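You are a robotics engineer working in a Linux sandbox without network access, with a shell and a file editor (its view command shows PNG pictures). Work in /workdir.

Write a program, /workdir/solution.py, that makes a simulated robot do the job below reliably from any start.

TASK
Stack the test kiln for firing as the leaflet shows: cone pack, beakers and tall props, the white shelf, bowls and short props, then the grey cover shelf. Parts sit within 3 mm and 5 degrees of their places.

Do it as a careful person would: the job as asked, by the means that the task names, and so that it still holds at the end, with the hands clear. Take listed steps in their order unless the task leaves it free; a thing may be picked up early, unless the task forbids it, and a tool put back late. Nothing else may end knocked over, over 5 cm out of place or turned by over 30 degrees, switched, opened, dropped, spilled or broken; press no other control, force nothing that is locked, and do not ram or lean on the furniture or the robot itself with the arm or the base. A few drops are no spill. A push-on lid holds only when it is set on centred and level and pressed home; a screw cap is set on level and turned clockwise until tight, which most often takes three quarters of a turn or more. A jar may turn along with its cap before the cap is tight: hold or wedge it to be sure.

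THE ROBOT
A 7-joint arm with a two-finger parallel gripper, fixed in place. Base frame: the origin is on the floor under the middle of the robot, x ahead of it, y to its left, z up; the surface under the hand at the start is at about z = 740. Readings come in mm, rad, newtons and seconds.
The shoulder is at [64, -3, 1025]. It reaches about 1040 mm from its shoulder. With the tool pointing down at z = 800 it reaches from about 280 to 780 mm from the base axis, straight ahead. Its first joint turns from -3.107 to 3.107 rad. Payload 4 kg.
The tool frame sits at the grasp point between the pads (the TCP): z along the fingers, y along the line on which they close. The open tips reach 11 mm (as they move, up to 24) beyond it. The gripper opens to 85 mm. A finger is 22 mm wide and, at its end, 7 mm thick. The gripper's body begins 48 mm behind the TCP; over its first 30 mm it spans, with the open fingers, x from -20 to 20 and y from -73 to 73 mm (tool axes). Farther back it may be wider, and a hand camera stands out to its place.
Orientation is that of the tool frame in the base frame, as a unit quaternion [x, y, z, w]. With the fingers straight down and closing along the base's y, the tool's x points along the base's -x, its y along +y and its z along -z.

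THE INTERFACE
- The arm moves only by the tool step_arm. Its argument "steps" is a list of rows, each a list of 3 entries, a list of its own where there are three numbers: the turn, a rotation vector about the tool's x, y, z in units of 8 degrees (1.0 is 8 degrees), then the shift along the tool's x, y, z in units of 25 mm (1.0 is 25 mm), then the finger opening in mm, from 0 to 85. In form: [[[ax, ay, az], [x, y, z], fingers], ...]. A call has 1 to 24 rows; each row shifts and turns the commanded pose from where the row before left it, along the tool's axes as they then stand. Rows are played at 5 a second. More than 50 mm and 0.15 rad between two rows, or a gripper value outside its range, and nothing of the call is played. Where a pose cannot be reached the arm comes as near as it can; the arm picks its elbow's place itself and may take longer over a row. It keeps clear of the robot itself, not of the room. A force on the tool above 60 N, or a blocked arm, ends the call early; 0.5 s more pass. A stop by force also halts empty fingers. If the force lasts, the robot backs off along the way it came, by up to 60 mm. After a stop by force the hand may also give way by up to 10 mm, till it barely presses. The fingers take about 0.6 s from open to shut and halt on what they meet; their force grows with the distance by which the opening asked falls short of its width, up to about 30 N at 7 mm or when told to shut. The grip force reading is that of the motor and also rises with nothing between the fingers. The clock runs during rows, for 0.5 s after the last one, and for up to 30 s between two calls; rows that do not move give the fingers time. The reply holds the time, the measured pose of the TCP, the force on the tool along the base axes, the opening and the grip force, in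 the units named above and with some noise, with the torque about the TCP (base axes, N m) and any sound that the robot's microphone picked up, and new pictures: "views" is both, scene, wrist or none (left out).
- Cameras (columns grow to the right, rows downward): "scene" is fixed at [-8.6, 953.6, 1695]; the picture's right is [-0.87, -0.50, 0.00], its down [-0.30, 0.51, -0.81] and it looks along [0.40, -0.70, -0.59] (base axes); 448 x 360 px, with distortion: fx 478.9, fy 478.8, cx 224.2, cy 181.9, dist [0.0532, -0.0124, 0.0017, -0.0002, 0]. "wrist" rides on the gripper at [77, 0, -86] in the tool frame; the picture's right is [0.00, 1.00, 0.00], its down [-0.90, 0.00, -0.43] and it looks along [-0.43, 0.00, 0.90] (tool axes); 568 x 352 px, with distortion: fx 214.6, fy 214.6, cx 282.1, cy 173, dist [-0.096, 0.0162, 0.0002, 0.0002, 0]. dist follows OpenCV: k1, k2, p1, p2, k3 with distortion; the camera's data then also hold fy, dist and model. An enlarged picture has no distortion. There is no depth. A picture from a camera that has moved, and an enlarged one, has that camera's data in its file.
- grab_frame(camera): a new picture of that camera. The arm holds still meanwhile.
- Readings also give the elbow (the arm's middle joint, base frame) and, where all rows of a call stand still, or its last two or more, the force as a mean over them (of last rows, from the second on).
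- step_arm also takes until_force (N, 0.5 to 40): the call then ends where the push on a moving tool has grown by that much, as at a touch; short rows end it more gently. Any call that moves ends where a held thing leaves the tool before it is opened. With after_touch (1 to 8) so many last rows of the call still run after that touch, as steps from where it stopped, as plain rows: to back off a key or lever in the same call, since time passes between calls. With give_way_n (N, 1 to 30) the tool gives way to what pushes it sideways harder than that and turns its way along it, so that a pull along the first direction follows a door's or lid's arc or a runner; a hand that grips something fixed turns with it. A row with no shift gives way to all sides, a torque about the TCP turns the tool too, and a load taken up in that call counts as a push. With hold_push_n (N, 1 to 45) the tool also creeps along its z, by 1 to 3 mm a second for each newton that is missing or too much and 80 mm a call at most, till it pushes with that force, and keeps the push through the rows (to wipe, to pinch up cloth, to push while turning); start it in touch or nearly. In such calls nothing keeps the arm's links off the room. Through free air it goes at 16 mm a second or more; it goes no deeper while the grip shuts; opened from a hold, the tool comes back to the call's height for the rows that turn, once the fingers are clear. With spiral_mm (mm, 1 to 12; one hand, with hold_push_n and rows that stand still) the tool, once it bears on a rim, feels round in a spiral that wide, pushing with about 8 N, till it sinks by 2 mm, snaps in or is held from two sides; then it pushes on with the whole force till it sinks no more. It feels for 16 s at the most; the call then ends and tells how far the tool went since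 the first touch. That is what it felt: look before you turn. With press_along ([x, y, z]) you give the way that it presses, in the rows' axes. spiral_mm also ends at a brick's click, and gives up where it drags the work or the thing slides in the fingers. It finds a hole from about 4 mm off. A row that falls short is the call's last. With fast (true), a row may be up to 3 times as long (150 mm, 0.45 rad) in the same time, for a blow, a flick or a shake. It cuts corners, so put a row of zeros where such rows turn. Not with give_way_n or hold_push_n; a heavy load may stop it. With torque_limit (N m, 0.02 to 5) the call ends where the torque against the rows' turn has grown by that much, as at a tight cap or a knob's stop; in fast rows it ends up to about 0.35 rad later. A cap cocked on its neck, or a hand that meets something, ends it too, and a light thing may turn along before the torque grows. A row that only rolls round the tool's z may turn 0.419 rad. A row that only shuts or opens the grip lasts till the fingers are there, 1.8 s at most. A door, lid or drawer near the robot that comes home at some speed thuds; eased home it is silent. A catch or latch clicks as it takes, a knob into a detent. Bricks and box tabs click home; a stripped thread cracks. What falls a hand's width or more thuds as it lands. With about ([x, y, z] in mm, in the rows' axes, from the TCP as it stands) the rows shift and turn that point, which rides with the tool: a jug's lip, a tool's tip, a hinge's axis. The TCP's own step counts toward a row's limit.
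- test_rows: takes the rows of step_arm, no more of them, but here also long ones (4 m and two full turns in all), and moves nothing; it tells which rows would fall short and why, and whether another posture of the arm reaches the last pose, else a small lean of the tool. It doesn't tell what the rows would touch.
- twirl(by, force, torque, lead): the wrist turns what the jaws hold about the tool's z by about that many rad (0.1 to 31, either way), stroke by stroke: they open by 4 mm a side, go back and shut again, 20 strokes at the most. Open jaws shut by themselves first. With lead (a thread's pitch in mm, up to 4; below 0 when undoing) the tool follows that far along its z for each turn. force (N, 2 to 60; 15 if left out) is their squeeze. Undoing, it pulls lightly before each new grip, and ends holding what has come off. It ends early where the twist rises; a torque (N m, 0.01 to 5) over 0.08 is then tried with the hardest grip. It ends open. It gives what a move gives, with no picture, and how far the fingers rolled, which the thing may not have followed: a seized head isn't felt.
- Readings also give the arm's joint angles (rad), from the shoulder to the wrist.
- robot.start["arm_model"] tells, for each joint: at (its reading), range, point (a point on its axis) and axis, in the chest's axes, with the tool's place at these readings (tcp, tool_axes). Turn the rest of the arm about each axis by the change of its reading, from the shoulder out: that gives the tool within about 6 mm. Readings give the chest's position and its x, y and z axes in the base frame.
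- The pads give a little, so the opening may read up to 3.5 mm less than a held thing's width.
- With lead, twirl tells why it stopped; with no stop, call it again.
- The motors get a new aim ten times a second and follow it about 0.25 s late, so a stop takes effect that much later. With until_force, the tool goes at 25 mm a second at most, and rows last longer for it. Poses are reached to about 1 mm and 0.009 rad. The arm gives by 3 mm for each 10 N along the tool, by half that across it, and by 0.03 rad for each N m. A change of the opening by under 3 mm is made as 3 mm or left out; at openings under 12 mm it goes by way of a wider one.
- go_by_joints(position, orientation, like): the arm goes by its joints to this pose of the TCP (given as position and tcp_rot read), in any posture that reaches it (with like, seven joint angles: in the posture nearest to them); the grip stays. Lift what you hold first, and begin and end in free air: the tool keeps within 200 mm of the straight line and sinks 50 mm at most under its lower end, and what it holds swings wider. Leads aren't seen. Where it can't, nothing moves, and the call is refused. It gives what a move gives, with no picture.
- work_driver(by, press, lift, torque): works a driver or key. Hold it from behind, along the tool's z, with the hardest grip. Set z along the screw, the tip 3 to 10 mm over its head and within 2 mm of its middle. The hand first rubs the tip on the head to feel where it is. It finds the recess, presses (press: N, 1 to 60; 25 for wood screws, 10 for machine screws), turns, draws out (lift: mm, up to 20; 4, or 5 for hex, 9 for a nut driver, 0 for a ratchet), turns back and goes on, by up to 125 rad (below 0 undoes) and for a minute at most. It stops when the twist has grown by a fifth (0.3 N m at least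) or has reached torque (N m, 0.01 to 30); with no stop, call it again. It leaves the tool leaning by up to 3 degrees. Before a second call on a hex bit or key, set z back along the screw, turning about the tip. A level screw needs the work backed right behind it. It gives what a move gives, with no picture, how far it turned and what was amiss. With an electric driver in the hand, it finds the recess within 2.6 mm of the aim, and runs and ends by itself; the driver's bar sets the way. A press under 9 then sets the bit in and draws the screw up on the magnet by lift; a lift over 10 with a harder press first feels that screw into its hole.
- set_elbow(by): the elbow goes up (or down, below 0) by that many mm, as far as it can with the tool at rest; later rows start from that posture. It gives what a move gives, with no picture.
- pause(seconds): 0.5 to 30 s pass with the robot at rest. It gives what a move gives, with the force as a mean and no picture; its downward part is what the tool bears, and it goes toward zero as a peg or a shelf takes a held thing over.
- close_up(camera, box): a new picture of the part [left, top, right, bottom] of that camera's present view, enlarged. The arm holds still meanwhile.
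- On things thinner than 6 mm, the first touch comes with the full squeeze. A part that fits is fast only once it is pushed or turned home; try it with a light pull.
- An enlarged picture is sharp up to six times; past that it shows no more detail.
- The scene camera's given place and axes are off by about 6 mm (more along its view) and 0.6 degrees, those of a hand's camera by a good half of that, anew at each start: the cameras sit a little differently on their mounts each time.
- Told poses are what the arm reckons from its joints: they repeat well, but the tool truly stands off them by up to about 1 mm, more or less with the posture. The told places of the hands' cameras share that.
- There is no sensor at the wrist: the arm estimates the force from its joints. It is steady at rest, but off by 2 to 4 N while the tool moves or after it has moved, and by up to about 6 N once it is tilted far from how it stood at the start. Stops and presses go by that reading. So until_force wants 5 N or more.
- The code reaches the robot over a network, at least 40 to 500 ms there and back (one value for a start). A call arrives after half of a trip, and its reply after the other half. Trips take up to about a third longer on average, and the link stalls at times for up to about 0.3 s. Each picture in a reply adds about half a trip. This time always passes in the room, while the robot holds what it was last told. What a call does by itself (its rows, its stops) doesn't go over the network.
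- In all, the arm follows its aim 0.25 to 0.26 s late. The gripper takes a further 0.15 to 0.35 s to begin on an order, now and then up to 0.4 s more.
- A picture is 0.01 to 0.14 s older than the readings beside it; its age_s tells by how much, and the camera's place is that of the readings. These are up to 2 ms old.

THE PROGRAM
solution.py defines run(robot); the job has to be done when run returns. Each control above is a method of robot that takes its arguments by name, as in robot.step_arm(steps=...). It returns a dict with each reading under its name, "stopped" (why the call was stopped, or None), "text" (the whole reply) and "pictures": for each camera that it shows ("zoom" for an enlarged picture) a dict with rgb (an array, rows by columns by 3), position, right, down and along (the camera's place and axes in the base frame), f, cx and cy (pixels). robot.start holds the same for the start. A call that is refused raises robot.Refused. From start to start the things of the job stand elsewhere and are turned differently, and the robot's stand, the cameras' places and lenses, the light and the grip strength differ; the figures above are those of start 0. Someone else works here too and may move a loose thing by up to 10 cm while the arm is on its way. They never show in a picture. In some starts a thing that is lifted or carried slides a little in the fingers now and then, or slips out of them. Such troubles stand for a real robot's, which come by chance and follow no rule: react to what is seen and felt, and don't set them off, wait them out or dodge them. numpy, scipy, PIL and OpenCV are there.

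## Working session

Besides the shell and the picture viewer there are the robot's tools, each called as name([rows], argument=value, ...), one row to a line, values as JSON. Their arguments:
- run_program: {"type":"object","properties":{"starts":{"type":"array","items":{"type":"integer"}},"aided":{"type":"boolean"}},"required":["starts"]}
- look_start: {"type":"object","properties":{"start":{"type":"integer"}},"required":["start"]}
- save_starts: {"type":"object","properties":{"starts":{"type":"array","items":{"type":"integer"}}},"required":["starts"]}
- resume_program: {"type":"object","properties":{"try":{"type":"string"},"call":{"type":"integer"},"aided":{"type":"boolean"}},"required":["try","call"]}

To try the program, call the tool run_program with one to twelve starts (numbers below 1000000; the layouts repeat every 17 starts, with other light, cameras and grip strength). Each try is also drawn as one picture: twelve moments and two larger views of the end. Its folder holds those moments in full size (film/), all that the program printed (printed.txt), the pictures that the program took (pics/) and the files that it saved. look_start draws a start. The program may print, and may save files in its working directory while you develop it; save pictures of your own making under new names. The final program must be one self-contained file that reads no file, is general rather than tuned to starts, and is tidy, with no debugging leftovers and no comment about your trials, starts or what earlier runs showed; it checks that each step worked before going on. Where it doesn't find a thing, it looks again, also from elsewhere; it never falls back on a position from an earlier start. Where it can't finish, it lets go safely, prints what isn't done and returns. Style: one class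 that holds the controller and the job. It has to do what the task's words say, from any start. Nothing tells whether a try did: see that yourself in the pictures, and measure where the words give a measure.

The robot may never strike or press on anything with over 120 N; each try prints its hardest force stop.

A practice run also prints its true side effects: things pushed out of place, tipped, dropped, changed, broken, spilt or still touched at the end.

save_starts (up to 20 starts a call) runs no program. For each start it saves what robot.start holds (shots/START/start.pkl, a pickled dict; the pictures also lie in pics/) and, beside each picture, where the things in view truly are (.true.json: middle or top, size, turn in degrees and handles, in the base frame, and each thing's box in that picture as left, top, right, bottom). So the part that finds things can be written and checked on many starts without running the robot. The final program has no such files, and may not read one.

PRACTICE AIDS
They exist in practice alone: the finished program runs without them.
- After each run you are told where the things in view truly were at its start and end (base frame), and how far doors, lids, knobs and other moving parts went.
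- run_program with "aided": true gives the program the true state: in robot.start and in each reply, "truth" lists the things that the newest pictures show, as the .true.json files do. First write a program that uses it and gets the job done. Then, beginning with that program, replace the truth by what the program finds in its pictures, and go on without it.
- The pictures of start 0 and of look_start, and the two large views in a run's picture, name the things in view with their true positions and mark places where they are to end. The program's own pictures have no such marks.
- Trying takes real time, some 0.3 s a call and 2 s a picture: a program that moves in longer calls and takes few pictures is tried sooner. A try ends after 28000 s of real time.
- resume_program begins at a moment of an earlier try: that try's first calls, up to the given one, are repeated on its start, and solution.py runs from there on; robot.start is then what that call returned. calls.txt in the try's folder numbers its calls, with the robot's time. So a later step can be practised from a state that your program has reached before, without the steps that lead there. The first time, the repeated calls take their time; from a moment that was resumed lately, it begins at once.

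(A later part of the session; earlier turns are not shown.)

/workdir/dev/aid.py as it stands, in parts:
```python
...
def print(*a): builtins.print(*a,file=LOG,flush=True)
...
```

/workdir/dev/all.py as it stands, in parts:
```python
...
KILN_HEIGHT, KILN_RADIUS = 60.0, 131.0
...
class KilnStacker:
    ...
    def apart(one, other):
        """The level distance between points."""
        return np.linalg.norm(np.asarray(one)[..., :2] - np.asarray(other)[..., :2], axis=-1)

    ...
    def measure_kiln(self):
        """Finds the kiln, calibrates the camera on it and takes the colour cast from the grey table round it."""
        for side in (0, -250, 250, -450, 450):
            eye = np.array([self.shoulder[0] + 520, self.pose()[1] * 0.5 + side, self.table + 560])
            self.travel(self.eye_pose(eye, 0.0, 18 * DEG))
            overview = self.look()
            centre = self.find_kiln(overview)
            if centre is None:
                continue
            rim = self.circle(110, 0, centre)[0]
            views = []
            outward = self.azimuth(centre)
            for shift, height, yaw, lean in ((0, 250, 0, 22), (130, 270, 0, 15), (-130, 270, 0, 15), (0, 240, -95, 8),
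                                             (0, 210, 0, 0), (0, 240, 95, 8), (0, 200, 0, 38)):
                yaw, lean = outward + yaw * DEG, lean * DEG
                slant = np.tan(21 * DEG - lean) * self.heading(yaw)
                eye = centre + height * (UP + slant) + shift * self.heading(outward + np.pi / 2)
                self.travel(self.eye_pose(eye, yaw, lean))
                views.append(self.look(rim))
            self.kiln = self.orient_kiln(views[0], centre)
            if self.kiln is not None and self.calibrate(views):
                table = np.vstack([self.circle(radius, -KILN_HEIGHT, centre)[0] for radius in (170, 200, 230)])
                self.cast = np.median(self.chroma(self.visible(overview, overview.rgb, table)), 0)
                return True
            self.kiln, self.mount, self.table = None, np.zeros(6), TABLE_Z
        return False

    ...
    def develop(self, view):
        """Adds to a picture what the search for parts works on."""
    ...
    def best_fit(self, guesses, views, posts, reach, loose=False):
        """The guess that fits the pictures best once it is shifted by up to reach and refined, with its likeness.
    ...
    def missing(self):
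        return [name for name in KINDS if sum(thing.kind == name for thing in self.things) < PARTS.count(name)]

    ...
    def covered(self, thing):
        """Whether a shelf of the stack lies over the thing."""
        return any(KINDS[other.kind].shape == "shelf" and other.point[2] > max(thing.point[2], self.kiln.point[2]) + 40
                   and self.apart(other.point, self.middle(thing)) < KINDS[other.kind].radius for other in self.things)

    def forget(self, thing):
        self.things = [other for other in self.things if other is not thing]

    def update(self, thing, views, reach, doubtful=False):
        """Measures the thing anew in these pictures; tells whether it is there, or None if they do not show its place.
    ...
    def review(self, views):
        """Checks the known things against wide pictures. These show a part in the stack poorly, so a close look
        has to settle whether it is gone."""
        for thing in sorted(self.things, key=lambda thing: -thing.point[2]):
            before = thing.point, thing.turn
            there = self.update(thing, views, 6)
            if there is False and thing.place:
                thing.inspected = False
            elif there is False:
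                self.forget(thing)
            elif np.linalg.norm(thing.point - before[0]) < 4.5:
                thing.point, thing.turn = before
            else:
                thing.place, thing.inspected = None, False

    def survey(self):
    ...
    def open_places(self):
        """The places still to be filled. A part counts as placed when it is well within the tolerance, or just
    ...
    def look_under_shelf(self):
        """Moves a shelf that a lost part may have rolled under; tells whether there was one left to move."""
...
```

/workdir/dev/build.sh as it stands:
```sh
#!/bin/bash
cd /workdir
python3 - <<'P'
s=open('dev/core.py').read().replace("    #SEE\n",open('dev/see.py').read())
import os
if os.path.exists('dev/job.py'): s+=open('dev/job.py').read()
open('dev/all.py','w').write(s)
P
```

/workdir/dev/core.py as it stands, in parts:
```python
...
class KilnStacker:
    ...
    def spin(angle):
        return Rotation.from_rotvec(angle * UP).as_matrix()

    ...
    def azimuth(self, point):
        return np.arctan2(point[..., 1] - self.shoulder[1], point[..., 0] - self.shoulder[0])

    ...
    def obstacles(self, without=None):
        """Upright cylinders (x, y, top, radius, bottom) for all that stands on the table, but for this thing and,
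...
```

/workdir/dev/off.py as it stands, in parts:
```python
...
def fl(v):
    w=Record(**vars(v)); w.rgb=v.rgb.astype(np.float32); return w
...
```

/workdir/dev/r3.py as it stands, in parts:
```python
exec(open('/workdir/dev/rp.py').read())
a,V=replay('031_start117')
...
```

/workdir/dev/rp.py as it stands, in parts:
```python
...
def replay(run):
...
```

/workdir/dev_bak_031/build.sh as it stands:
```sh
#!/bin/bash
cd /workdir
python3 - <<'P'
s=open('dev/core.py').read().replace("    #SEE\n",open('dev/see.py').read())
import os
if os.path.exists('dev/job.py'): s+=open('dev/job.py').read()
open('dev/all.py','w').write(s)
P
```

resume_program(try="031_start117", call=176)

```text
start 117: the program ran to its end; ended at 653 s after 184 calls; force stops 0; side effects: none; picture: runs/039_start117/film.png
truly, at the start (base frame, mm): tall kiln prop middle [463.0, 215.0, 777.0], turned 2.0 degrees; tall kiln prop middle [412.0, -100.0, 777.0], turned -61.0 degrees; tall kiln prop middle [333.0, 27.0, 777.0], turned 148.0 degrees; short kiln prop middle [584.0, -338.0, 765.0], turned 102.0 degrees; short kiln prop middle [592.0, -393.0, 765.0], turned -160.0 degrees; short kiln prop middle [570.0, -488.0, 765.0], turned 44.0 degrees; white kiln shelf middle [765.0, 85.0, 774.0], turned -90.0 degrees; grey cover shelf middle [758.0, -396.0, 771.0], turned -95.0 degrees; blue beaker middle [599.0, 4.0, 769.0], turned -31.0 degrees; small pink bowl middle [794.0, -140.0, 756.0], turned -2.0 degrees; green beaker middle [561.0, 105.0, 769.0], turned -44.0 degrees; small pink bowl middle [461.0, -248.0, 756.0], turned -47.0 degrees; yellow beaker middle [643.0, 265.0, 769.0], turned -68.0 degrees; small pink bowl middle [618.0, -581.0, 756.0], turned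 -163.0 degrees; cone pack middle [337.0, -429.0, 763.0], turned 173.0 degrees
truly, at the end (base frame, mm): tall kiln prop middle [602.0, -245.0, 837.0], turned -58.0 degrees; short kiln prop middle [602.0, -114.0, 908.0], turned -129.0 degrees; short kiln prop middle [602.0, -246.0, 908.0], turned 63.0 degrees; white kiln shelf middle [640.0, -180.0, 878.0], turned -90.0 degrees; grey cover shelf middle [641.0, -180.0, 934.0], turned -90.0 degrees; blue beaker middle [575.0, -180.0, 829.0], turned -30.0 degrees; small pink bowl middle [572.0, -181.0, 899.0], turned -1.0 degrees; green beaker middle [672.0, -235.0, 829.0], turned -74.0 degrees; small pink bowl middle [674.0, -121.0, 899.0], turned -39.0 degrees; yellow beaker middle [672.0, -124.0, 829.0], turned -78.0 degrees; small pink bowl middle [674.0, -240.0, 899.0], turned -131.0 degrees; cone pack middle [640.0, -180.0, 823.0], turned -90.0 degrees
Looking again for the white shelf.
Looking again for the white shelf.
The kiln is stacked.
```

```bash
cd /workdir; grep -E "CARRY|CALL|shut|white|down" runs/039_start117/log.txt | cut -c1-200 | head -24
```

```text
  7 admit True white shelf [765.4  82.1 768.7] tilt 16 yaw -1 like 0.96/1.8
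  7 admit False white shelf [765.7  82.7 770. ] tilt 0 yaw -4 like 0.76/2.0
  15 update inspect white shelf like 0.96/2.0 moved [-0.1  0.  -0.7] turned [-0.2 -0.6  0.1] 
22 t=368.9 CARRY white shelf [765.4  82.1 768. ] tilt 17 yaw -1 -> [ 640.9 -179.7  874. ] tilt 0
  25 update approach white shelf like 0.92/0.6 moved [-0.  -0.1  0. ] turned [0. 0. 0.] 
  35 admit True white shelf [763.7  82.6 768.5] tilt 16 yaw -2 like 0.96/1.7
  35 admit False white shelf [763.9  83.  770. ] tilt 0 yaw -4 like 0.77/2.0
  43 update inspect white shelf like 0.96/2.0 moved [-0.1 -0.2 -0.9] turned [-0.2 -0.6  0.3] 
50 t=424.5 CARRY white shelf [763.5  82.4 767.5] tilt 17 yaw -1 -> [ 640.9 -179.7  874. ] tilt 0
  53 update approach white shelf like 0.91/0.8 moved [0.  0.1 0. ] turned [-0.  -0.  -0.4] 
  57 shut w=16.0 hand [-62.    7.7  14.6] F=[-1.0, 0.6, -4.5]
  61 held measure_held white shelf like 0.85/0.0 moved [ 0.5  0.9 -0.1] turned [-0.1 -0.8 -0.1] 
  62 down off [ 0.1 -0.  -0.2] F=[0.2, 0.3, -4.6] hand [-59.9  -0.3  -0.6] J3=0.426
  65 update carry white shelf like 0.87/0.8 moved [ 0.2 -0.5  0. ] turned [ 0.  0. -0.] 
  69 update inspect white shelf like 0.86/2.0 moved [0.  0.2 0. ] turned [0. 0. 0.] 
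69 t=457.9 CARRY bowl [ 463.  -247.6  740. ] tilt 0 yaw 0 -> [ 675.4 -120.5  883. ] tilt 0
  75 shut w=44.8 hand [-19.8   0.2  10. ] F=[-0.6, 0.6, 0.0]
  80 down off [-0.3 -0.5 -0.5] F=[-0.9, -0.8, -1.6] hand [-10.   -0.   10.3] J3=0.265
83 t=481.2 CARRY bowl [ 482. -425.  740.] tilt 0 yaw 0 -> [ 572.5 -179.9  883. ] tilt 0
  89 shut w=45.6 hand [-50.1   0.1  -0. ] F=[0.3, -1.2, 1.0]
  94 down off [-0.  -0.4 -0.4] F=[0.4, -0.2, 0.1] hand [-19.8   0.1   0.3] J3=0.302
97 t=505.2 CARRY bowl [ 619.4 -579.2  740. ] tilt 0 yaw 0 -> [ 675.4 -239.3  883. ] tilt 0
  103 shut w=44.1 hand [-50.   -0.   20.1] F=[-0.1, 0.9, 1.3]
  108 down off [ 0.  -1.  -0.4] F=[-1.1, 0.2, -1.5] hand [-20.1  -0.4  20.1] J3=0.298
```

View /workdir/runs/039_start117/film.png

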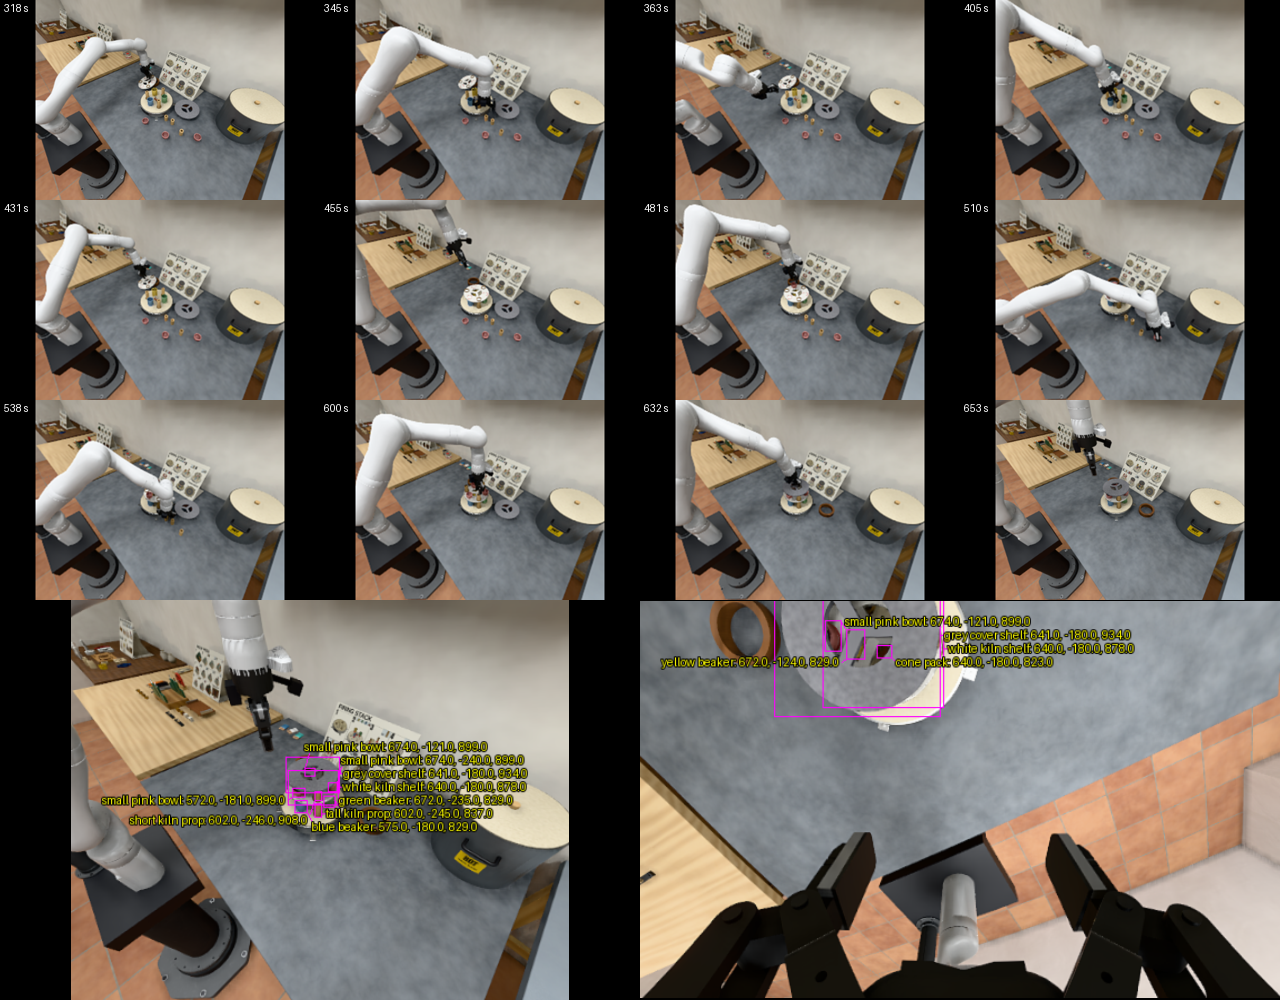

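```bash
cd /workdir; python3 - <<'E'
def edit(p,pairs):
    s=open(p).read()
    for a,b in pairs:
        assert s.count(a)==1,a
        s=s.replace(a,b)
    open(p,'w').write(s)
edit('dev/job.py',[('''            there = self.update(thing, views, 6)
            if there is False and thing.place:
                thing.inspected = False
            elif there is False:
                self.forget(thing)
            elif np.linalg.norm(thing.point - before[0]) < 4.5:
                thing.point, thing.turn = before
            else:
                thing.place, thing.inspected = None, False
''','''            gone = self.update(thing, views, 6) is False
            if gone and self.apart(thing.point, self.kiln.point) > KILN_RADIUS:
                self.forget(thing)
            elif gone or np.linalg.norm(thing.point - before[0]) > 4.5:
                thing.place, thing.inspected = None, False
            else:
                thing.point, thing.turn = before
'''),
('''                continue
            if self.missing():
                if self.begun and self.look_under_shelf():
                    continue
                return "not found: " + ", ".join(self.missing())
            waiting = self.open_places()
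''','''                continue
            waiting = self.open_places()
            if self.missing():
                if self.begun and self.look_under_shelf():
                    continue
                return "not found: " + ", ".join(self.missing())
''')])
E
dev/build.sh; grep -v '#DEV$' dev/all.py > solution.py; python3 -m py_compile solution.py; awk 'length>120' solution.py | wc -l; cp solution.py clean_040.py; diff clean_031.py solution.py | grep -c '^[<>]'
```

```text
0
58
```

run_program(starts=[126,127,128,129,130,131,132,133,134,135,136,137])

```text
start 126: the program ran to its end; ended at 539 s after 295 calls; force stops 0; side effects: none; picture: runs/040_start126/film.png
truly, at the start (base frame, mm): tall kiln prop middle [624.0, -7.0, 777.0], turned 60.0 degrees; tall kiln prop middle [578.0, 49.0, 777.0], turned 129.0 degrees; tall kiln prop middle [809.0, -202.0, 777.0], turned 174.0 degrees; short kiln prop middle [507.0, -471.0, 765.0], turned -117.0 degrees; short kiln prop middle [674.0, -625.0, 765.0], turned -36.0 degrees; short kiln prop middle [504.0, -579.0, 765.0], turned -23.0 degrees; white kiln shelf middle [765.0, 85.0, 774.0], turned -90.0 degrees; grey cover shelf middle [734.0, -456.0, 771.0], turned -98.0 degrees; blue beaker middle [450.0, 48.0, 769.0], turned -28.0 degrees; small pink bowl middle [436.0, -175.0, 756.0], turned 166.0 degrees; green beaker middle [522.0, -23.0, 769.0], turned -169.0 degrees; small pink bowl middle [525.0, -344.0, 756.0], turned -7.0 degrees; yellow beaker middle [426.0, 164.0, 769.0], turned 12.0 degrees; small pink bowl middle [440.0, -449.0, 756.0], turned -114.0 degrees; cone pack middle [601.0, -322.0, 763.0], turned 179.0 degrees
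truly, at the end (base frame, mm): tall kiln prop middle [602.0, -245.0, 837.0], turned 88.0 degrees; short kiln prop middle [601.0, -246.0, 908.0], turned -6.0 degrees; short kiln prop middle [602.0, -114.0, 908.0], turned 22.0 degrees; white kiln shelf middle [640.0, -180.0, 878.0], turned -90.0 degrees; grey cover shelf middle [640.0, -181.0, 934.0], turned -91.0 degrees; blue beaker middle [576.0, -180.0, 829.0], turned -57.0 degrees; small pink bowl middle [571.0, -180.0, 899.0], turned -174.0 degrees; green beaker middle [671.0, -235.0, 829.0], turned 171.0 degrees; small pink bowl middle [674.0, -121.0, 899.0], turned 62.0 degrees; yellow beaker middle [673.0, -124.0, 829.0], turned 2.0 degrees; small pink bowl middle [673.0, -239.0, 899.0], turned -95.0 degrees; cone pack middle [639.0, -180.0, 823.0], turned -90.0 degrees
The kiln is stacked.

start 127: the program ran to its end; ended at 501 s after 282 calls; force stops 0; side effects: none; picture: runs/040_start127/film.png
truly, at the start (base frame, mm): tall kiln prop middle [597.0, 220.0, 777.0], turned -171.0 degrees; tall kiln prop middle [476.0, -204.0, 777.0], turned -96.0 degrees; tall kiln prop middle [481.0, 102.0, 777.0], turned -7.0 degrees; short kiln prop middle [456.0, -47.0, 765.0], turned -165.0 degrees; short kiln prop middle [358.0, -337.0, 765.0], turned 170.0 degrees; short kiln prop middle [620.0, -389.0, 765.0], turned 123.0 degrees; white kiln shelf middle [740.0, 63.0, 774.0], turned -68.0 degrees; grey cover shelf middle [761.0, -425.0, 771.0], turned -92.0 degrees; blue beaker middle [402.0, 23.0, 769.0], turned 108.0 degrees; small pink bowl middle [561.0, -422.0, 756.0], turned 89.0 degrees; green beaker middle [478.0, 31.0, 769.0], turned 2.0 degrees; small pink bowl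 middle [640.0, -653.0, 756.0], turned 169.0 degrees; yellow beaker middle [499.0, 221.0, 769.0], turned 8.0 degrees; small pink bowl middle [545.0, -563.0, 756.0], turned -147.0 degrees; cone pack middle [474.0, -314.0, 763.0], turned -19.0 degrees; shelf rest middle [740.0, 63.0, 755.0], turned -68.0 degrees
truly, at the end (base frame, mm): tall kiln prop middle [602.0, -245.0, 837.0], turned 140.0 degrees; tall kiln prop middle [602.0, -115.0, 837.0], turned -36.0 degrees; short kiln prop middle [601.0, -114.0, 908.0], turned -165.0 degrees; short kiln prop middle [602.0, -246.0, 908.0], turned -161.0 degrees; white kiln shelf middle [639.0, -180.0, 878.0], turned -90.0 degrees; grey cover shelf middle [639.0, -181.0, 934.0], turned -90.0 degrees; blue beaker middle [576.0, -180.0, 829.0], turned 88.0 degrees; small pink bowl middle [674.0, -121.0, 899.0], turned 98.0 degrees; green beaker middle [672.0, -236.0, 829.0], turned -9.0 degrees; small pink bowl middle [673.0, -239.0, 899.0], turned -163.0 degrees; yellow beaker middle [672.0, -125.0, 829.0], turned -12.0 degrees; small pink bowl middle [571.0, -180.0, 899.0], turned -117.0 degrees; cone pack middle [639.0, -180.0, 823.0], turned -90.0 degrees
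Looking again for the green beaker.
The kiln is stacked.

start 128: the program ran to its end; ended at 476 s after 284 calls; force stops 0; side effects: none; picture: runs/040_start128/film.png
truly, at the start (base frame, mm): tall kiln prop middle [705.0, 453.0, 777.0], turned 163.0 degrees; tall kiln prop middle [508.0, 357.0, 777.0], turned 43.0 degrees; tall kiln prop middle [458.0, 305.0, 777.0], turned -167.0 degrees; short kiln prop middle [478.0, 14.0, 765.0], turned 54.0 degrees; short kiln prop middle [555.0, -335.0, 765.0], turned 134.0 degrees; short kiln prop middle [443.0, -358.0, 765.0], turned -57.0 degrees; white kiln shelf middle [710.0, 254.0, 774.0], turned -108.0 degrees; grey cover shelf middle [760.0, -253.0, 771.0], turned -95.0 degrees; blue beaker middle [439.0, -82.0, 769.0], turned -65.0 degrees; small pink bowl middle [396.0, -187.0, 756.0], turned 137.0 degrees; green beaker middle [540.0, 261.0, 769.0], turned 93.0 degrees; small pink bowl middle [649.0, -452.0, 756.0], turned 173.0 degrees; yellow beaker middle [450.0, 209.0, 769.0], turned 134.0 degrees; small pink bowl middle [558.0, -168.0, 756.0], turned 127.0 degrees; cone pack middle [619.0, -285.0, 763.0], turned 70.0 degrees; shelf rest middle [760.0, -253.0, 755.0], turned -95.0 degrees
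truly, at the end (base frame, mm): tall kiln prop middle [601.0, -46.0, 837.0], turned 113.0 degrees; tall kiln prop middle [602.0, 87.0, 837.0], turned 23.0 degrees; short kiln prop middle [601.0, 86.0, 908.0], turned 174.0 degrees; short kiln prop middle [601.0, -46.0, 908.0], turned -16.0 degrees; white kiln shelf middle [640.0, 20.0, 878.0], turned -90.0 degrees; grey cover shelf middle [639.0, 20.0, 934.0], turned -89.0 degrees; blue beaker middle [576.0, 20.0, 829.0], turned -54.0 degrees; small pink bowl middle [572.0, 20.0, 899.0], turned 168.0 degrees; green beaker middle [672.0, -35.0, 829.0], turned 54.0 degrees; small pink bowl middle [674.0, -40.0, 899.0], turned -127.0 degrees; yellow beaker middle [672.0, 76.0, 829.0], turned 114.0 degrees; small pink bowl middle [674.0, 79.0, 899.0], turned 114.0 degrees
The kiln is stacked.

start 129: the program ran to its end; ended at 524 s after 281 calls; force stops 0; side effects: none; picture: runs/040_start129/film.png
truly, at the start (base frame, mm): tall kiln prop middle [589.0, 155.0, 777.0], turned 160.0 degrees; tall kiln prop middle [792.0, -214.0, 777.0], turned 33.0 degrees; tall kiln prop middle [587.0, -96.0, 777.0], turned -35.0 degrees; short kiln prop middle [497.0, -129.0, 765.0], turned -18.0 degrees; short kiln prop middle [664.0, -678.0, 765.0], turned 83.0 degrees; short kiln prop middle [348.0, -649.0, 765.0], turned 64.0 degrees; white kiln shelf middle [746.0, 42.0, 774.0], turned -97.0 degrees; grey cover shelf middle [712.0, -513.0, 771.0], turned -71.0 degrees; blue beaker middle [560.0, 12.0, 769.0], turned -109.0 degrees; small pink bowl middle [422.0, -360.0, 756.0], turned -101.0 degrees; green beaker middle [420.0, -64.0, 769.0], turned -59.0 degrees; small pink bowl middle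 [532.0, -490.0, 756.0], turned 2.0 degrees; yellow beaker middle [478.0, 74.0, 769.0], turned -66.0 degrees; small pink bowl middle [501.0, -412.0, 756.0], turned 97.0 degrees; cone pack middle [492.0, -562.0, 763.0], turned 67.0 degrees
truly, at the end (base frame, mm): tall kiln prop middle [602.0, -346.0, 837.0], turned 111.0 degrees; tall kiln prop middle [602.0, -214.0, 837.0], turned -46.0 degrees; short kiln prop middle [602.0, -214.0, 908.0], turned 93.0 degrees; short kiln prop middle [603.0, -347.0, 908.0], turned 105.0 degrees; white kiln shelf middle [641.0, -280.0, 878.0], turned -90.0 degrees; grey cover shelf middle [641.0, -281.0, 934.0], turned -90.0 degrees; blue beaker middle [576.0, -280.0, 829.0], turned -139.0 degrees; small pink bowl middle [572.0, -280.0, 899.0], turned -92.0 degrees; green beaker middle [672.0, -335.0, 829.0], turned -65.0 degrees; small pink bowl middle [675.0, -339.0, 899.0], turned 22.0 degrees; yellow beaker middle [673.0, -224.0, 829.0], turned -76.0 degrees; small pink bowl middle [675.0, -221.0, 899.0], turned 66.0 degrees; cone pack middle [639.0, -279.0, 823.0], turned -89.0 degrees
Looking again for the green beaker.
The kiln is stacked.

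start 130: the program ran to its end; ended at 550 s after 265 calls; force stops 0; side effects: none; picture: runs/040_start130/film.png
truly, at the start (base frame, mm): tall kiln prop middle [560.0, 121.0, 777.0], turned -151.0 degrees; tall kiln prop middle [405.0, 96.0, 777.0], turned -132.0 degrees; tall kiln prop middle [816.0, -91.0, 777.0], turned -46.0 degrees; short kiln prop middle [458.0, -115.0, 765.0], turned 145.0 degrees; short kiln prop middle [604.0, -417.0, 765.0], turned -55.0 degrees; short kiln prop middle [512.0, -340.0, 765.0], turned 128.0 degrees; white kiln shelf middle [744.0, 139.0, 774.0], turned -104.0 degrees; grey cover shelf middle [741.0, -429.0, 771.0], turned -96.0 degrees; blue beaker middle [570.0, 45.0, 769.0], turned -128.0 degrees; small pink bowl middle [463.0, -475.0, 756.0], turned 95.0 degrees; green beaker middle [432.0, -50.0, 769.0], turned -139.0 degrees; small pink bowl middle [455.0, -639.0, 756.0], turned -28.0 degrees; yellow beaker middle [495.0, 274.0, 769.0], turned -103.0 degrees; small pink bowl middle [622.0, -589.0, 756.0], turned 165.0 degrees; cone pack middle [398.0, -275.0, 763.0], turned -119.0 degrees
truly, at the end (base frame, mm): tall kiln prop middle [603.0, -114.0, 837.0], turned 178.0 degrees; tall kiln prop middle [602.0, -246.0, 837.0], turned 178.0 degrees; short kiln prop middle [603.0, -246.0, 908.0], turned -46.0 degrees; short kiln prop middle [603.0, -114.0, 908.0], turned 149.0 degrees; white kiln shelf middle [641.0, -180.0, 878.0], turned -90.0 degrees; grey cover shelf middle [641.0, -180.0, 934.0], turned -90.0 degrees; blue beaker middle [576.0, -180.0, 829.0], turned -119.0 degrees; small pink bowl middle [675.0, -121.0, 899.0], turned 135.0 degrees; green beaker middle [672.0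, -236.0, 829.0], turned -139.0 degrees; small pink bowl middle [674.0, -240.0, 899.0], turned 12.0 degrees; yellow beaker middle [673.0, -124.0, 829.0], turned -123.0 degrees; small pink bowl middle [571.0, -180.0, 899.0], turned -165.0 degrees; cone pack middle [639.0, -180.0, 823.0], turned -90.0 degrees
The kiln is stacked.

start 131: the program ran to its end; ended at 496 s after 303 calls; force stops 0; side effects: none; picture: runs/040_start131/film.png
truly, at the start (base frame, mm): tall kiln prop middle [459.0, -88.0, 777.0], turned 136.0 degrees; tall kiln prop middle [513.0, 156.0, 777.0], turned 95.0 degrees; tall kiln prop middle [519.0, 329.0, 777.0], turned 83.0 degrees; short kiln prop middle [793.0, 33.0, 765.0], turned 10.0 degrees; short kiln prop middle [619.0, -272.0, 765.0], turned -27.0 degrees; short kiln prop middle [527.0, -226.0, 765.0], turned -30.0 degrees; white kiln shelf middle [757.0, 315.0, 774.0], turned -89.0 degrees; grey cover shelf middle [765.0, -245.0, 771.0], turned -90.0 degrees; blue beaker middle [394.0, -85.0, 769.0], turned -134.0 degrees; small pink bowl middle [619.0, -450.0, 756.0], turned -82.0 degrees; green beaker middle [437.0, 156.0, 769.0], turned 5.0 degrees; small pink bowl middle [580.0, -155.0, 756.0], turned -143.0 degrees; yellow beaker middle [471.0, 43.0, 769.0], turned -40.0 degrees; small pink bowl middle [405.0, -293.0, 756.0], turned 170.0 degrees; cone pack middle [595.0, -322.0, 763.0], turned -173.0 degrees
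truly, at the end (base frame, mm): tall kiln prop middle [602.0, -46.0, 837.0], turned 32.0 degrees; short kiln prop middle [601.0, -45.0, 908.0], turned 0.0 degrees; short kiln prop middle [602.0, 86.0, 908.0], turned 11.0 degrees; white kiln shelf middle [640.0, 20.0, 878.0], turned -90.0 degrees; grey cover shelf middle [640.0, 20.0, 934.0], turned -91.0 degrees; blue beaker middle [576.0, 20.0, 829.0], turned -124.0 degrees; small pink bowl middle [673.0, -40.0, 899.0], turned -30.0 degrees; green beaker middle [672.0, -36.0, 829.0], turned -25.0 degrees; small pink bowl middle [674.0, 79.0, 899.0], turned -64.0 degrees; yellow beaker middle [673.0, 76.0, 829.0], turned -31.0 degrees; small pink bowl middle [571.0, 20.0, 899.0], turned -148.0 degrees
Looking again for the yellow beaker.
The kiln is stacked.

start 132: the program ran to its end; ended at 505 s after 284 calls; force stops 0; side effects: none; picture: runs/040_start132/film.png
truly, at the start (base frame, mm): tall kiln prop middle [606.0, 286.0, 777.0], turned 69.0 degrees; tall kiln prop middle [433.0, 261.0, 777.0], turned 168.0 degrees; tall kiln prop middle [604.0, 493.0, 777.0], turned -27.0 degrees; short kiln prop middle [428.0, -190.0, 765.0], turned -99.0 degrees; short kiln prop middle [790.0, 123.0, 765.0], turned 58.0 degrees; short kiln prop middle [531.0, -80.0, 765.0], turned -151.0 degrees; white kiln shelf middle [760.0, 398.0, 774.0], turned -86.0 degrees; grey cover shelf middle [741.0, -108.0, 771.0], turned -95.0 degrees; blue beaker middle [505.0, 345.0, 769.0], turned -92.0 degrees; small pink bowl middle [474.0, -65.0, 756.0], turned 0.0 degrees; green beaker middle [451.0, 61.0, 769.0], turned 97.0 degrees; small pink bowl middle [565.0, -387.0, 756.0], turned 118.0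 degrees; yellow beaker middle [586.0, 347.0, 769.0], turned -168.0 degrees; small pink bowl middle [588.0, -234.0, 756.0], turned -162.0 degrees; cone pack middle [685.0, -281.0, 763.0], turned 68.0 degrees
truly, at the end (base frame, mm): tall kiln prop middle [716.0, 120.0, 837.0], turned -1.0 degrees; tall kiln prop middle [602.0, 187.0, 837.0], turned 169.0 degrees; tall kiln prop middle [602.0, 54.0, 837.0], turned -67.0 degrees; short kiln prop middle [602.0, 186.0, 908.0], turned -50.0 degrees; short kiln prop middle [602.0, 54.0, 908.0], turned 69.0 degrees; short kiln prop middle [715.0, 120.0, 908.0], turned -132.0 degrees; white kiln shelf middle [640.0, 120.0, 878.0], turned -90.0 degrees; grey cover shelf middle [640.0, 120.0, 934.0], turned -90.0 degrees; blue beaker middle [576.0, 121.0, 829.0], turned -123.0 degrees; small pink bowl middle [674.0, 179.0, 899.0], turned 8.0 degrees; green beaker middle [672.0, 65.0, 829.0], turned 77.0 degrees; small pink bowl middle [674.0, 61.0, 899.0], turned 168.0 degrees; yellow beaker middle [672.0, 176.0, 829.0], turned 142.0 degrees; small pink bowl middle [571.0, 120.0, 899.0], turned -123.0 degrees
The kiln is stacked.

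start 133: the program ran to its end; ended at 507 s after 287 calls; force stops 0; side effects: none; picture: runs/040_start133/film.png
truly, at the start (base frame, mm): tall kiln prop middle [477.0, 244.0, 777.0], turned 32.0 degrees; tall kiln prop middle [571.0, 396.0, 777.0], turned 122.0 degrees; tall kiln prop middle [758.0, 144.0, 777.0], turned -99.0 degrees; short kiln prop middle [461.0, -100.0, 765.0], turned -2.0 degrees; short kiln prop middle [810.0, -43.0, 765.0], turned 85.0 degrees; short kiln prop middle [577.0, -302.0, 765.0], turned -34.0 degrees; white kiln shelf middle [764.0, 299.0, 774.0], turned -91.0 degrees; grey cover shelf middle [765.0, -245.0, 771.0], turned -90.0 degrees; blue beaker middle [548.0, 258.0, 769.0], turned 25.0 degrees; small pink bowl middle [504.0, -180.0, 756.0], turned 107.0 degrees; green beaker middle [513.0, 448.0, 769.0], turned 86.0 degrees; small pink bowl middle [335.0, -206.0, 756.0], turned -89.0 degrees; yellow beaker middle [471.0, 161.0, 769.0], turned 157.0 degrees; small pink bowl middle [469.0, -399.0, 756.0], turned 145.0 degrees; cone pack middle [634.0, -360.0, 763.0], turned -62.0 degrees
truly, at the end (base frame, mm): tall kiln prop middle [602.0, 85.0, 837.0], turned 21.0 degrees; tall kiln prop middle [602.0, -46.0, 837.0], turned 67.0 degrees; short kiln prop middle [601.0, 86.0, 908.0], turned 16.0 degrees; short kiln prop middle [601.0, -46.0, 908.0], turned -4.0 degrees; white kiln shelf middle [640.0, 20.0, 878.0], turned -90.0 degrees; grey cover shelf middle [639.0, 20.0, 934.0], turned -90.0 degrees; blue beaker middle [575.0, 20.0, 829.0], turned -16.0 degrees; small pink bowl middle [674.0, 79.0, 899.0], turned 127.0 degrees; green beaker middle [672.0, -35.0, 829.0], turned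 65.0 degrees; small pink bowl middle [570.0, 20.0, 899.0], turned -50.0 degrees; yellow beaker middle [671.0, 76.0, 829.0], turned 127.0 degrees; small pink bowl middle [673.0, -40.0, 899.0], turned -167.0 degrees
Looking again for the blue beaker.
The kiln is stacked.

start 134: the program ran to its end; ended at 484 s after 284 calls; force stops 0; side effects: none; picture: runs/040_start134/film.png
truly, at the start (base frame, mm): tall kiln prop middle [463.0, 215.0, 777.0], turned 2.0 degrees; tall kiln prop middle [412.0, -100.0, 777.0], turned -61.0 degrees; tall kiln prop middle [333.0, 27.0, 777.0], turned 148.0 degrees; short kiln prop middle [584.0, -338.0, 765.0], turned 102.0 degrees; short kiln prop middle [592.0, -393.0, 765.0], turned -160.0 degrees; short kiln prop middle [570.0, -488.0, 765.0], turned 44.0 degrees; white kiln shelf middle [765.0, 85.0, 774.0], turned -90.0 degrees; grey cover shelf middle [758.0, -396.0, 771.0], turned -95.0 degrees; blue beaker middle [599.0, 4.0, 769.0], turned -31.0 degrees; small pink bowl middle [794.0, -140.0, 756.0], turned -2.0 degrees; green beaker middle [561.0, 105.0, 769.0], turned -44.0 degrees; small pink bowl middle [461.0, -248.0, 756.0], turned -47.0 degrees; yellow beaker middle [643.0, 265.0, 769.0], turned -68.0 degrees; small pink bowl middle [618.0, -581.0, 756.0], turned -163.0 degrees; cone pack middle [337.0, -429.0, 763.0], turned 173.0 degrees; shelf rest middle [765.0, 85.0, 755.0], turned -90.0 degrees
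truly, at the end (base frame, mm): tall kiln prop middle [602.0, -245.0, 837.0], turned -59.0 degrees; tall kiln prop middle [601.0, -114.0, 837.0], turned 119.0 degrees; short kiln prop middle [602.0, -113.0, 908.0], turned -129.0 degrees; short kiln prop middle [600.0, -245.0, 908.0], turned 63.0 degrees; white kiln shelf middle [640.0, -180.0, 878.0], turned -90.0 degrees; grey cover shelf middle [640.0, -180.0, 934.0], turned -90.0 degrees; blue beaker middle [576.0, -180.0, 829.0], turned -30.0 degrees; small pink bowl middle [572.0, -179.0, 899.0], turned 10.0 degrees; green beaker middle [672.0, -235.0, 829.0], turned -74.0 degrees; small pink bowl middle [674.0, -120.0, 899.0], turned -37.0 degrees; yellow beaker middle [671.0, -124.0, 829.0], turned -79.0 degrees; small pink bowl middle [673.0, -239.0, 899.0], turned -131.0 degrees; cone pack middle [640.0, -180.0, 823.0], turned -90.0 degrees
The kiln is stacked.

start 135: the program ran to its end; ended at 577 s after 321 calls; force stops 0; side effects: none; picture: runs/040_start135/film.png
truly, at the start (base frame, mm): tall kiln prop middle [578.0, -98.0, 777.0], turned -26.0 degrees; tall kiln prop middle [797.0, 106.0, 777.0], turned 52.0 degrees; tall kiln prop middle [534.0, 568.0, 777.0], turned -148.0 degrees; short kiln prop middle [656.0, -275.0, 765.0], turned 75.0 degrees; short kiln prop middle [413.0, 44.0, 765.0], turned 151.0 degrees; short kiln prop middle [577.0, -249.0, 765.0], turned -84.0 degrees; white kiln shelf middle [706.0, 449.0, 774.0], turned -56.0 degrees; grey cover shelf middle [743.0, -117.0, 771.0], turned -92.0 degrees; blue beaker middle [508.0, 445.0, 769.0], turned -50.0 degrees; small pink bowl middle [360.0, -38.0, 756.0], turned -2.0 degrees; green beaker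 middle [414.0, 228.0, 769.0], turned 2.0 degrees; small pink bowl middle [490.0, -97.0, 756.0], turned 139.0 degrees; yellow beaker middle [428.0, 346.0, 769.0], turned -107.0 degrees; small pink bowl middle [472.0, -202.0, 756.0], turned -107.0 degrees; cone pack middle [684.0, -377.0, 763.0], turned 71.0 degrees
truly, at the end (base frame, mm): tall kiln prop middle [603.0, 187.0, 837.0], turned 14.0 degrees; tall kiln prop middle [717.0, 120.0, 837.0], turned 51.0 degrees; tall kiln prop middle [602.0, 54.0, 837.0], turned 152.0 degrees; short kiln prop middle [602.0, 54.0, 908.0], turned 105.0 degrees; short kiln prop middle [715.0, 121.0, 908.0], turned 159.0 degrees; short kiln prop middle [602.0, 186.0, 908.0], turned -34.0 degrees; white kiln shelf middle [641.0, 121.0, 878.0], turned -90.0 degrees; grey cover shelf middle [639.0, 120.0, 934.0], turned -89.0 degrees; blue beaker middle [577.0, 120.0, 829.0], turned -80.0 degrees; small pink bowl middle [572.0, 121.0, 899.0], turned 20.0 degrees; green beaker middle [672.0, 64.0, 829.0], turned -39.0 degrees; small pink bowl middle [674.0, 180.0, 899.0], turned 146.0 degrees; yellow beaker middle [672.0, 176.0, 829.0], turned -125.0 degrees; small pink bowl middle [675.0, 61.0, 899.0], turned -62.0 degrees; cone pack middle [639.0, 120.0, 823.0], turned -91.0 degrees
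The short prop slipped out of the fingers.
The kiln is stacked.

start 136: the program ran to its end; ended at 544 s after 339 calls; force stops 0; side effects: none; picture: runs/040_start136/film.png
truly, at the start (base frame, mm): tall kiln prop middle [477.0, 63.0, 777.0], turned -116.0 degrees; tall kiln prop middle [389.0, 96.0, 777.0], turned 32.0 degrees; tall kiln prop middle [556.0, 294.0, 777.0], turned 29.0 degrees; short kiln prop middle [460.0, -246.0, 765.0], turned 52.0 degrees; short kiln prop middle [565.0, -323.0, 765.0], turned 157.0 degrees; white kiln shelf middle [761.0, 224.0, 774.0], turned -95.0 degrees; grey cover shelf middle [765.0, -345.0, 771.0], turned -90.0 degrees; blue beaker middle [380.0, 188.0, 769.0], turned -5.0 degrees; small pink bowl middle [534.0, -239.0, 756.0], turned 86.0 degrees; green beaker middle [436.0, -103.0, 769.0], turned 58.0 degrees; small pink bowl middle [417.0, -435.0, 756.0], turned 83.0 degrees; yellow beaker middle [617.0, 171.0, 769.0], turned 167.0 degrees; small pink bowl middle [535.0, -467.0, 756.0], turned -162.0 degrees; cone pack middle [381.0, -277.0, 763.0], turned 100.0 degrees
truly, at the end (base frame, mm): tall kiln prop middle [602.0, -14.0, 837.0], turned 11.0 degrees; tall kiln prop middle [602.0, -146.0, 837.0], turned -21.0 degrees; short kiln prop middle [602.0, -14.0, 908.0], turned -176.0 degrees; short kiln prop middle [602.0, -145.0, 908.0], turned -8.0 degrees; white kiln shelf middle [641.0, -79.0, 878.0], turned -90.0 degrees; grey cover shelf middle [640.0, -79.0, 934.0], turned -90.0 degrees; blue beaker middle [576.0, -80.0, 829.0], turned -62.0 degrees; small pink bowl middle [675.0, -20.0, 899.0], turned 62.0 degrees; green beaker middle [671.0, -135.0, 829.0],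 turned 57.0 degrees; small pink bowl middle [675.0, -139.0, 899.0], turned 134.0 degrees; yellow beaker middle [673.0, -24.0, 829.0], turned 157.0 degrees; small pink bowl middle [572.0, -80.0, 899.0], turned -141.0 degrees
Looking again for the blue beaker.
The kiln is stacked.

start 137: the program ran to its end; ended at 470 s after 272 calls; force stops 0; side effects: none; picture: runs/040_start137/film.png
truly, at the start (base frame, mm): tall kiln prop middle [844.0, 91.0, 777.0], turned 141.0 degrees; tall kiln prop middle [473.0, 334.0, 777.0], turned -158.0 degrees; tall kiln prop middle [601.0, 428.0, 777.0], turned 78.0 degrees; short kiln prop middle [496.0, -208.0, 765.0], turned -71.0 degrees; short kiln prop middle [652.0, -382.0, 765.0], turned -148.0 degrees; short kiln prop middle [438.0, 18.0, 765.0], turned -92.0 degrees; white kiln shelf middle [740.0, 281.0, 774.0], turned -79.0 degrees; grey cover shelf middle [763.0, -194.0, 771.0], turned -88.0 degrees; blue beaker middle [577.0, 275.0, 769.0], turned 113.0 degrees; small pink bowl middle [625.0, -134.0, 756.0], turned -98.0 degrees; green beaker middle [485.0, 123.0, 769.0], turned -20.0 degrees; small pink bowl middle [541.0, -146.0, 756.0], turned 3.0 degrees; yellow beaker middle [461.0, 408.0, 769.0], turned 109.0 degrees; small pink bowl middle [574.0, -349.0, 756.0], turned 83.0 degrees; cone pack middle [495.0, -263.0, 763.0], turned 19.0 degrees
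truly, at the end (base frame, mm): tall kiln prop middle [602.0, 136.0, 837.0], turned -178.0 degrees; tall kiln prop middle [602.0, 5.0, 837.0], turned 37.0 degrees; short kiln prop middle [602.0, 135.0, 908.0], turned -30.0 degrees; short kiln prop middle [603.0, 4.0, 908.0], turned -145.0 degrees; white kiln shelf middle [640.0, 70.0, 878.0], turned -90.0 degrees; grey cover shelf middle [641.0, 70.0, 934.0], turned -89.0 degrees; blue beaker middle [576.0, 71.0, 829.0], turned 92.0 degrees; small pink bowl middle [674.0, 130.0, 899.0], turned -58.0 degrees; green beaker middle [671.0, 15.0, 829.0], turned -19.0 degrees; small pink bowl middle [571.0, 70.0, 899.0], turned 1.0 degrees; yellow beaker middle [672.0, 125.0, 829.0], turned 69.0 degrees; small pink bowl middle [675.0, 10.0, 899.0], turned 120.0 degrees
The kiln is stacked.
```

save_starts(starts=[126,127,128,129,130,131,132,133,134,135,136,137])

```text
shots/126: start.pkl, pics/000_scene.true.json, pics/000_wrist.true.json
shots/127: start.pkl, pics/000_scene.true.json, pics/000_wrist.true.json
shots/128: start.pkl, pics/000_scene.true.json, pics/000_wrist.true.json
shots/129: start.pkl, pics/000_scene.true.json, pics/000_wrist.true.json
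shots/130: start.pkl, pics/000_scene.true.json, pics/000_wrist.true.json
shots/131: start.pkl, pics/000_scene.true.json, pics/000_wrist.true.json
shots/132: start.pkl, pics/000_scene.true.json, pics/000_wrist.true.json
shots/133: start.pkl, pics/000_scene.true.json, pics/000_wrist.true.json
shots/134: start.pkl, pics/000_scene.true.json, pics/000_wrist.true.json
shots/135: start.pkl, pics/000_scene.true.json, pics/000_wrist.true.json
shots/136: start.pkl, pics/000_scene.true.json, pics/000_wrist.true.json
shots/137: start.pkl, pics/000_scene.true.json, pics/000_wrist.true.json
```

```bash
cd /workdir; cat > dev/r4.py <<'E'
exec(open('/workdir/dev/rp.py').read())
tiles=[]
for run in sorted(glob.glob(f'/workdir/runs/{sys.argv[1]}_start*')):
    run=run.split('/')[-1]; a,V=replay(run); ns=sorted(V)
    side=[n for n in ns[8:] if 230<abs(V[n].eye[1]-a.kiln.point[1])<260 and V[n].eye[2]>1050 and V[n].f>300 and a.apart(V[n].eye,a.kiln.point)<265]
    trip=[ns[ns.index(n):ns.index(n)+3] for n in side if V[n].eye[1]>a.kiln.point[1]]
    trip=[t for t in trip if len(t)==3 and t[2] in side]; out=[]
    for t,places in ((trip[0],a.places[:7]),(trip[-2],a.places[:14])):
        W=[a.develop(fl(V[n])) for n in t]; a.things=[Record(kind=p.kind,point=p.point,turn=p.turn) for p in places]
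        for th,p in zip(a.things,places):
            if (p.kind=='cone pack' or 'prop' in p.kind and p.point[0]>700) and not a.covered(th):
                f=a.best_fit([th],W,a.obstacles(th),6); out.append(f'{p.kind} {np.linalg.norm(f.point-p.point):.1f}mm ({f.likeness:.2f})'+(f' {np.degrees(Rotation.from_matrix(f.turn@p.turn.T).as_rotvec()[2]):.1f}deg' if p.kind=='cone pack' else ''))
    print(run,len(trip),'; '.join(out))
    im=cv2.resize(V[ns[-1]].rgb[...,::-1],(330,int(330*V[ns[-1]].rgb.shape[0]/V[ns[-1]].rgb.shape[1])))[:330]
    im=np.pad(im,((0,330-im.shape[0]),(0,0),(0,0))); cv2.putText(im,run[9:],(5,20),0,.7,(0,255,255),2); tiles.append(im)
cv2.imwrite('/workdir/v/r4.png',np.vstack([np.hstack(tiles[i:i+4]) for i in (0,4,8)]))
E
python3 dev/r4.py 040
```

```text
Traceback (most recent call last):
  File "/workdir/dev/r4.py", line 8, in <module>
    for t,places in ((trip[0],a.places[:7]),(trip[-2],a.places[:14])):
                      ~~~~^^^
IndexError: list index out of range
```

View /workdir/v/r4.png

```text
The path /workdir/v/r4.png does not exist. Please provide a valid path.
```

```bash
cd /workdir; python3 - <<'E'
s=open('dev/r4.py').read()
i=s.index('    side='); j=s.index('    for t,places')
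s=s[:i]+'''    off=lambda n:(V[n].eye-a.kiln.point)@a.spin(a.azimuth(a.kiln.point))
    trip=[ns[k:k+3] for k in range(8,len(ns)-2) if off(ns[k])[1]>170 and off(ns[k+1])[0]<-130 and abs(off(ns[k+1])[1])<40 and off(ns[k+2])[1]<-170 and min(off(n)[2] for n in ns[k:k+3])>270]; out=[]
'''+s[j:]
open('dev/r4.py','w').write(s)
E
python3 dev/r4.py 040
```

```text
040_start126 3 cone pack 0.7mm (0.77) -0.4deg; tall prop 0.6mm (0.92); short prop 0.9mm (0.91)
040_start127 3 cone pack 0.5mm (0.78) -0.9deg; tall prop 0.5mm (0.92); short prop 1.2mm (0.93)
040_start128 3 cone pack 0.7mm (0.83) -0.2deg; tall prop 1.0mm (0.92); short prop 0.9mm (0.92)
040_start129 3 cone pack 1.1mm (0.77) 0.0deg; tall prop 0.6mm (0.93); short prop 0.5mm (0.90)
040_start130 3 cone pack 1.0mm (0.74) -0.5deg; tall prop 0.5mm (0.93); short prop 0.8mm (0.90)
040_start131 3 cone pack 0.4mm (0.81) 0.3deg; tall prop 0.7mm (0.92); short prop 1.0mm (0.94)
040_start132 3 cone pack 0.6mm (0.81) 0.8deg; tall prop 0.7mm (0.93); short prop 1.2mm (0.88)
040_start133 3 cone pack 1.1mm (0.84) -0.6deg; tall prop 0.8mm (0.93); short prop 1.4mm (0.93)
040_start134 3 cone pack 0.3mm (0.79) -0.2deg; tall prop 0.3mm (0.93); short prop 1.1mm (0.91)
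040_start135 3 cone pack 0.9mm (0.81) -0.3deg; tall prop 0.7mm (0.93); short prop 1.4mm (0.90)
040_start136 3 cone pack 0.7mm (0.84) 0.5deg; tall prop 0.5mm (0.94); short prop 0.1mm (0.92)
040_start137 3 cone pack 0.8mm (0.85) 0.3deg; tall prop 0.5mm (0.92); short prop 0.2mm (0.86)
```

View /workdir/v/r4.png

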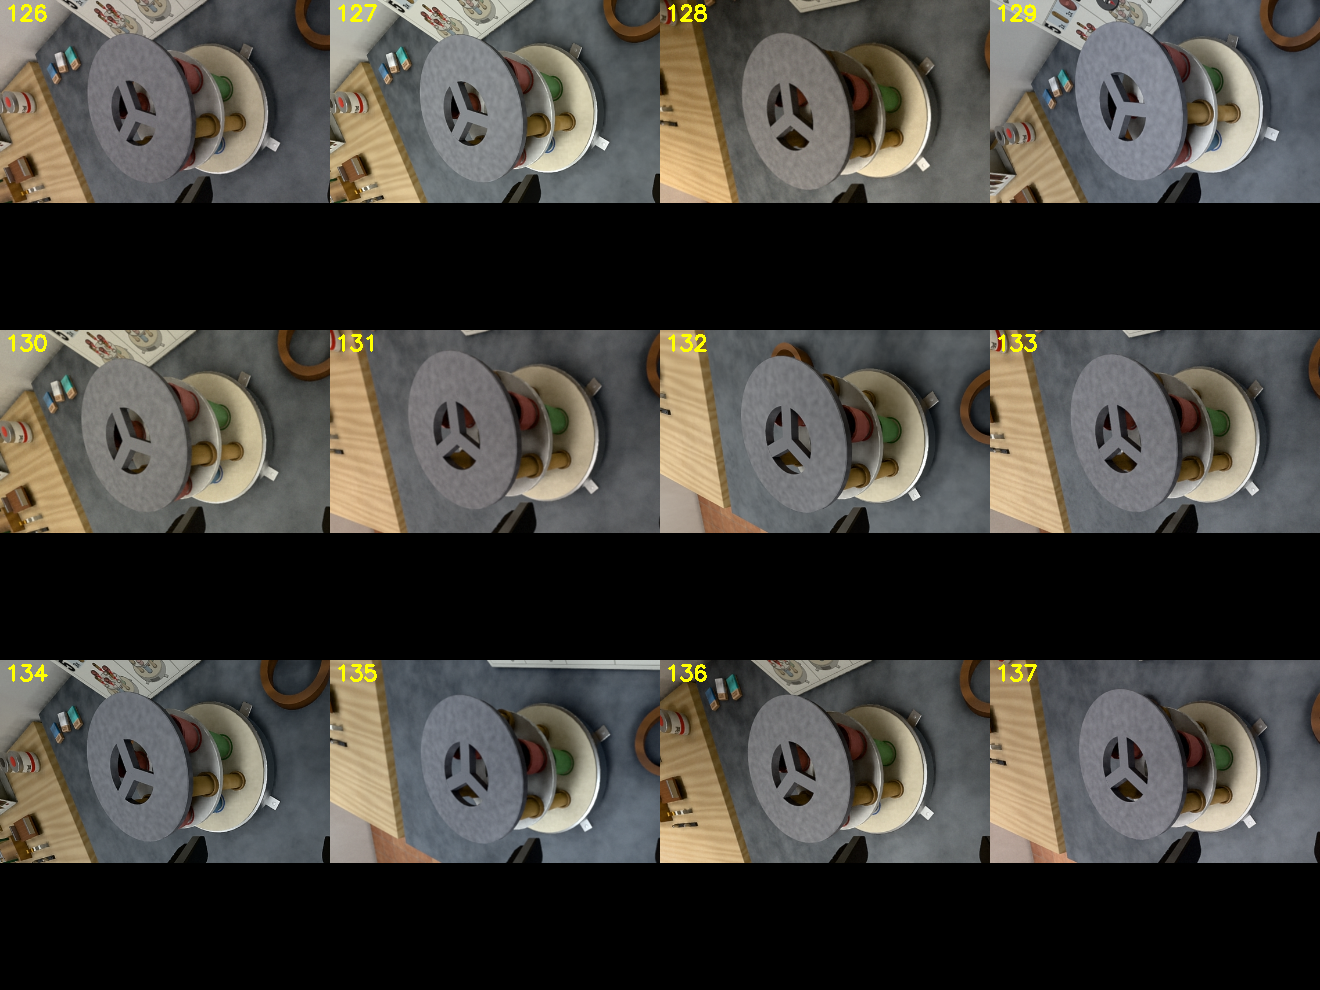

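```bash
cd /workdir; cmp solution.py clean_040.py && echo same; python3 -m py_compile solution.py && echo compiles; wc -l solution.py; grep -nE "^(class|def|import|from) " solution.py; grep -nE "#" solution.py | cut -c1-150; grep -nEi "truth|open\(|pickle|note\(|DEV|trial|earlier run|start [0-9]" solution.py | grep -v develop; grep -n "print(" solution.py; python3 -m pyflakes solution.py 2>&1 | head -3
```

```text
same
compiles
1552 solution.py
2:from contextlib import suppress
3:from types import SimpleNamespace as Record
5:import cv2
6:import numpy as np
7:from scipy.ndimage import gaussian_filter1d
8:from scipy.optimize import least_squares
9:from scipy.spatial.transform import Rotation
63:class KilnStacker:
1551:def run(robot):
27:# Upright cylinders (x, y, top, radius) in the kiln's frame: its body, collars and feet, its hood and the hood's handle.
34:# A profile is a list of (radius, height); a fallen part lies on one of its stretches.
35:# A colour is a range of hue in degrees and a least saturation.
55:# Where a held part is aimed, from its place.
57:# Rounds of camera places over the table, in the kiln's frame: (x, y) and the height.
100:    # ---- geometry ----
147:    # ---- what the arm reaches and what the hand would touch ----
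268:    # ---- moving ----
392:    # ---- the hand camera ----
487:    # ---- the kiln ----
589:    # ---- the parts' shapes ----
640:    # ---- seeing the parts ----
969:    # ---- keeping track of the parts ----
1104:    # ---- grips ----
1243:    # ---- moving one part ----
1387:    # ---- the job ----
1094:        print(f"Looking again for the {thing.kind}.")
1357:            print(f"The {self.held.thing.kind} slipped out of the fingers.")
1546:            print(f"Not finished: {trouble}. Not in place: {', '.join(undone)}.")
1548:            print("The kiln is stacked.")
python3.13: No module named pyflakes
```

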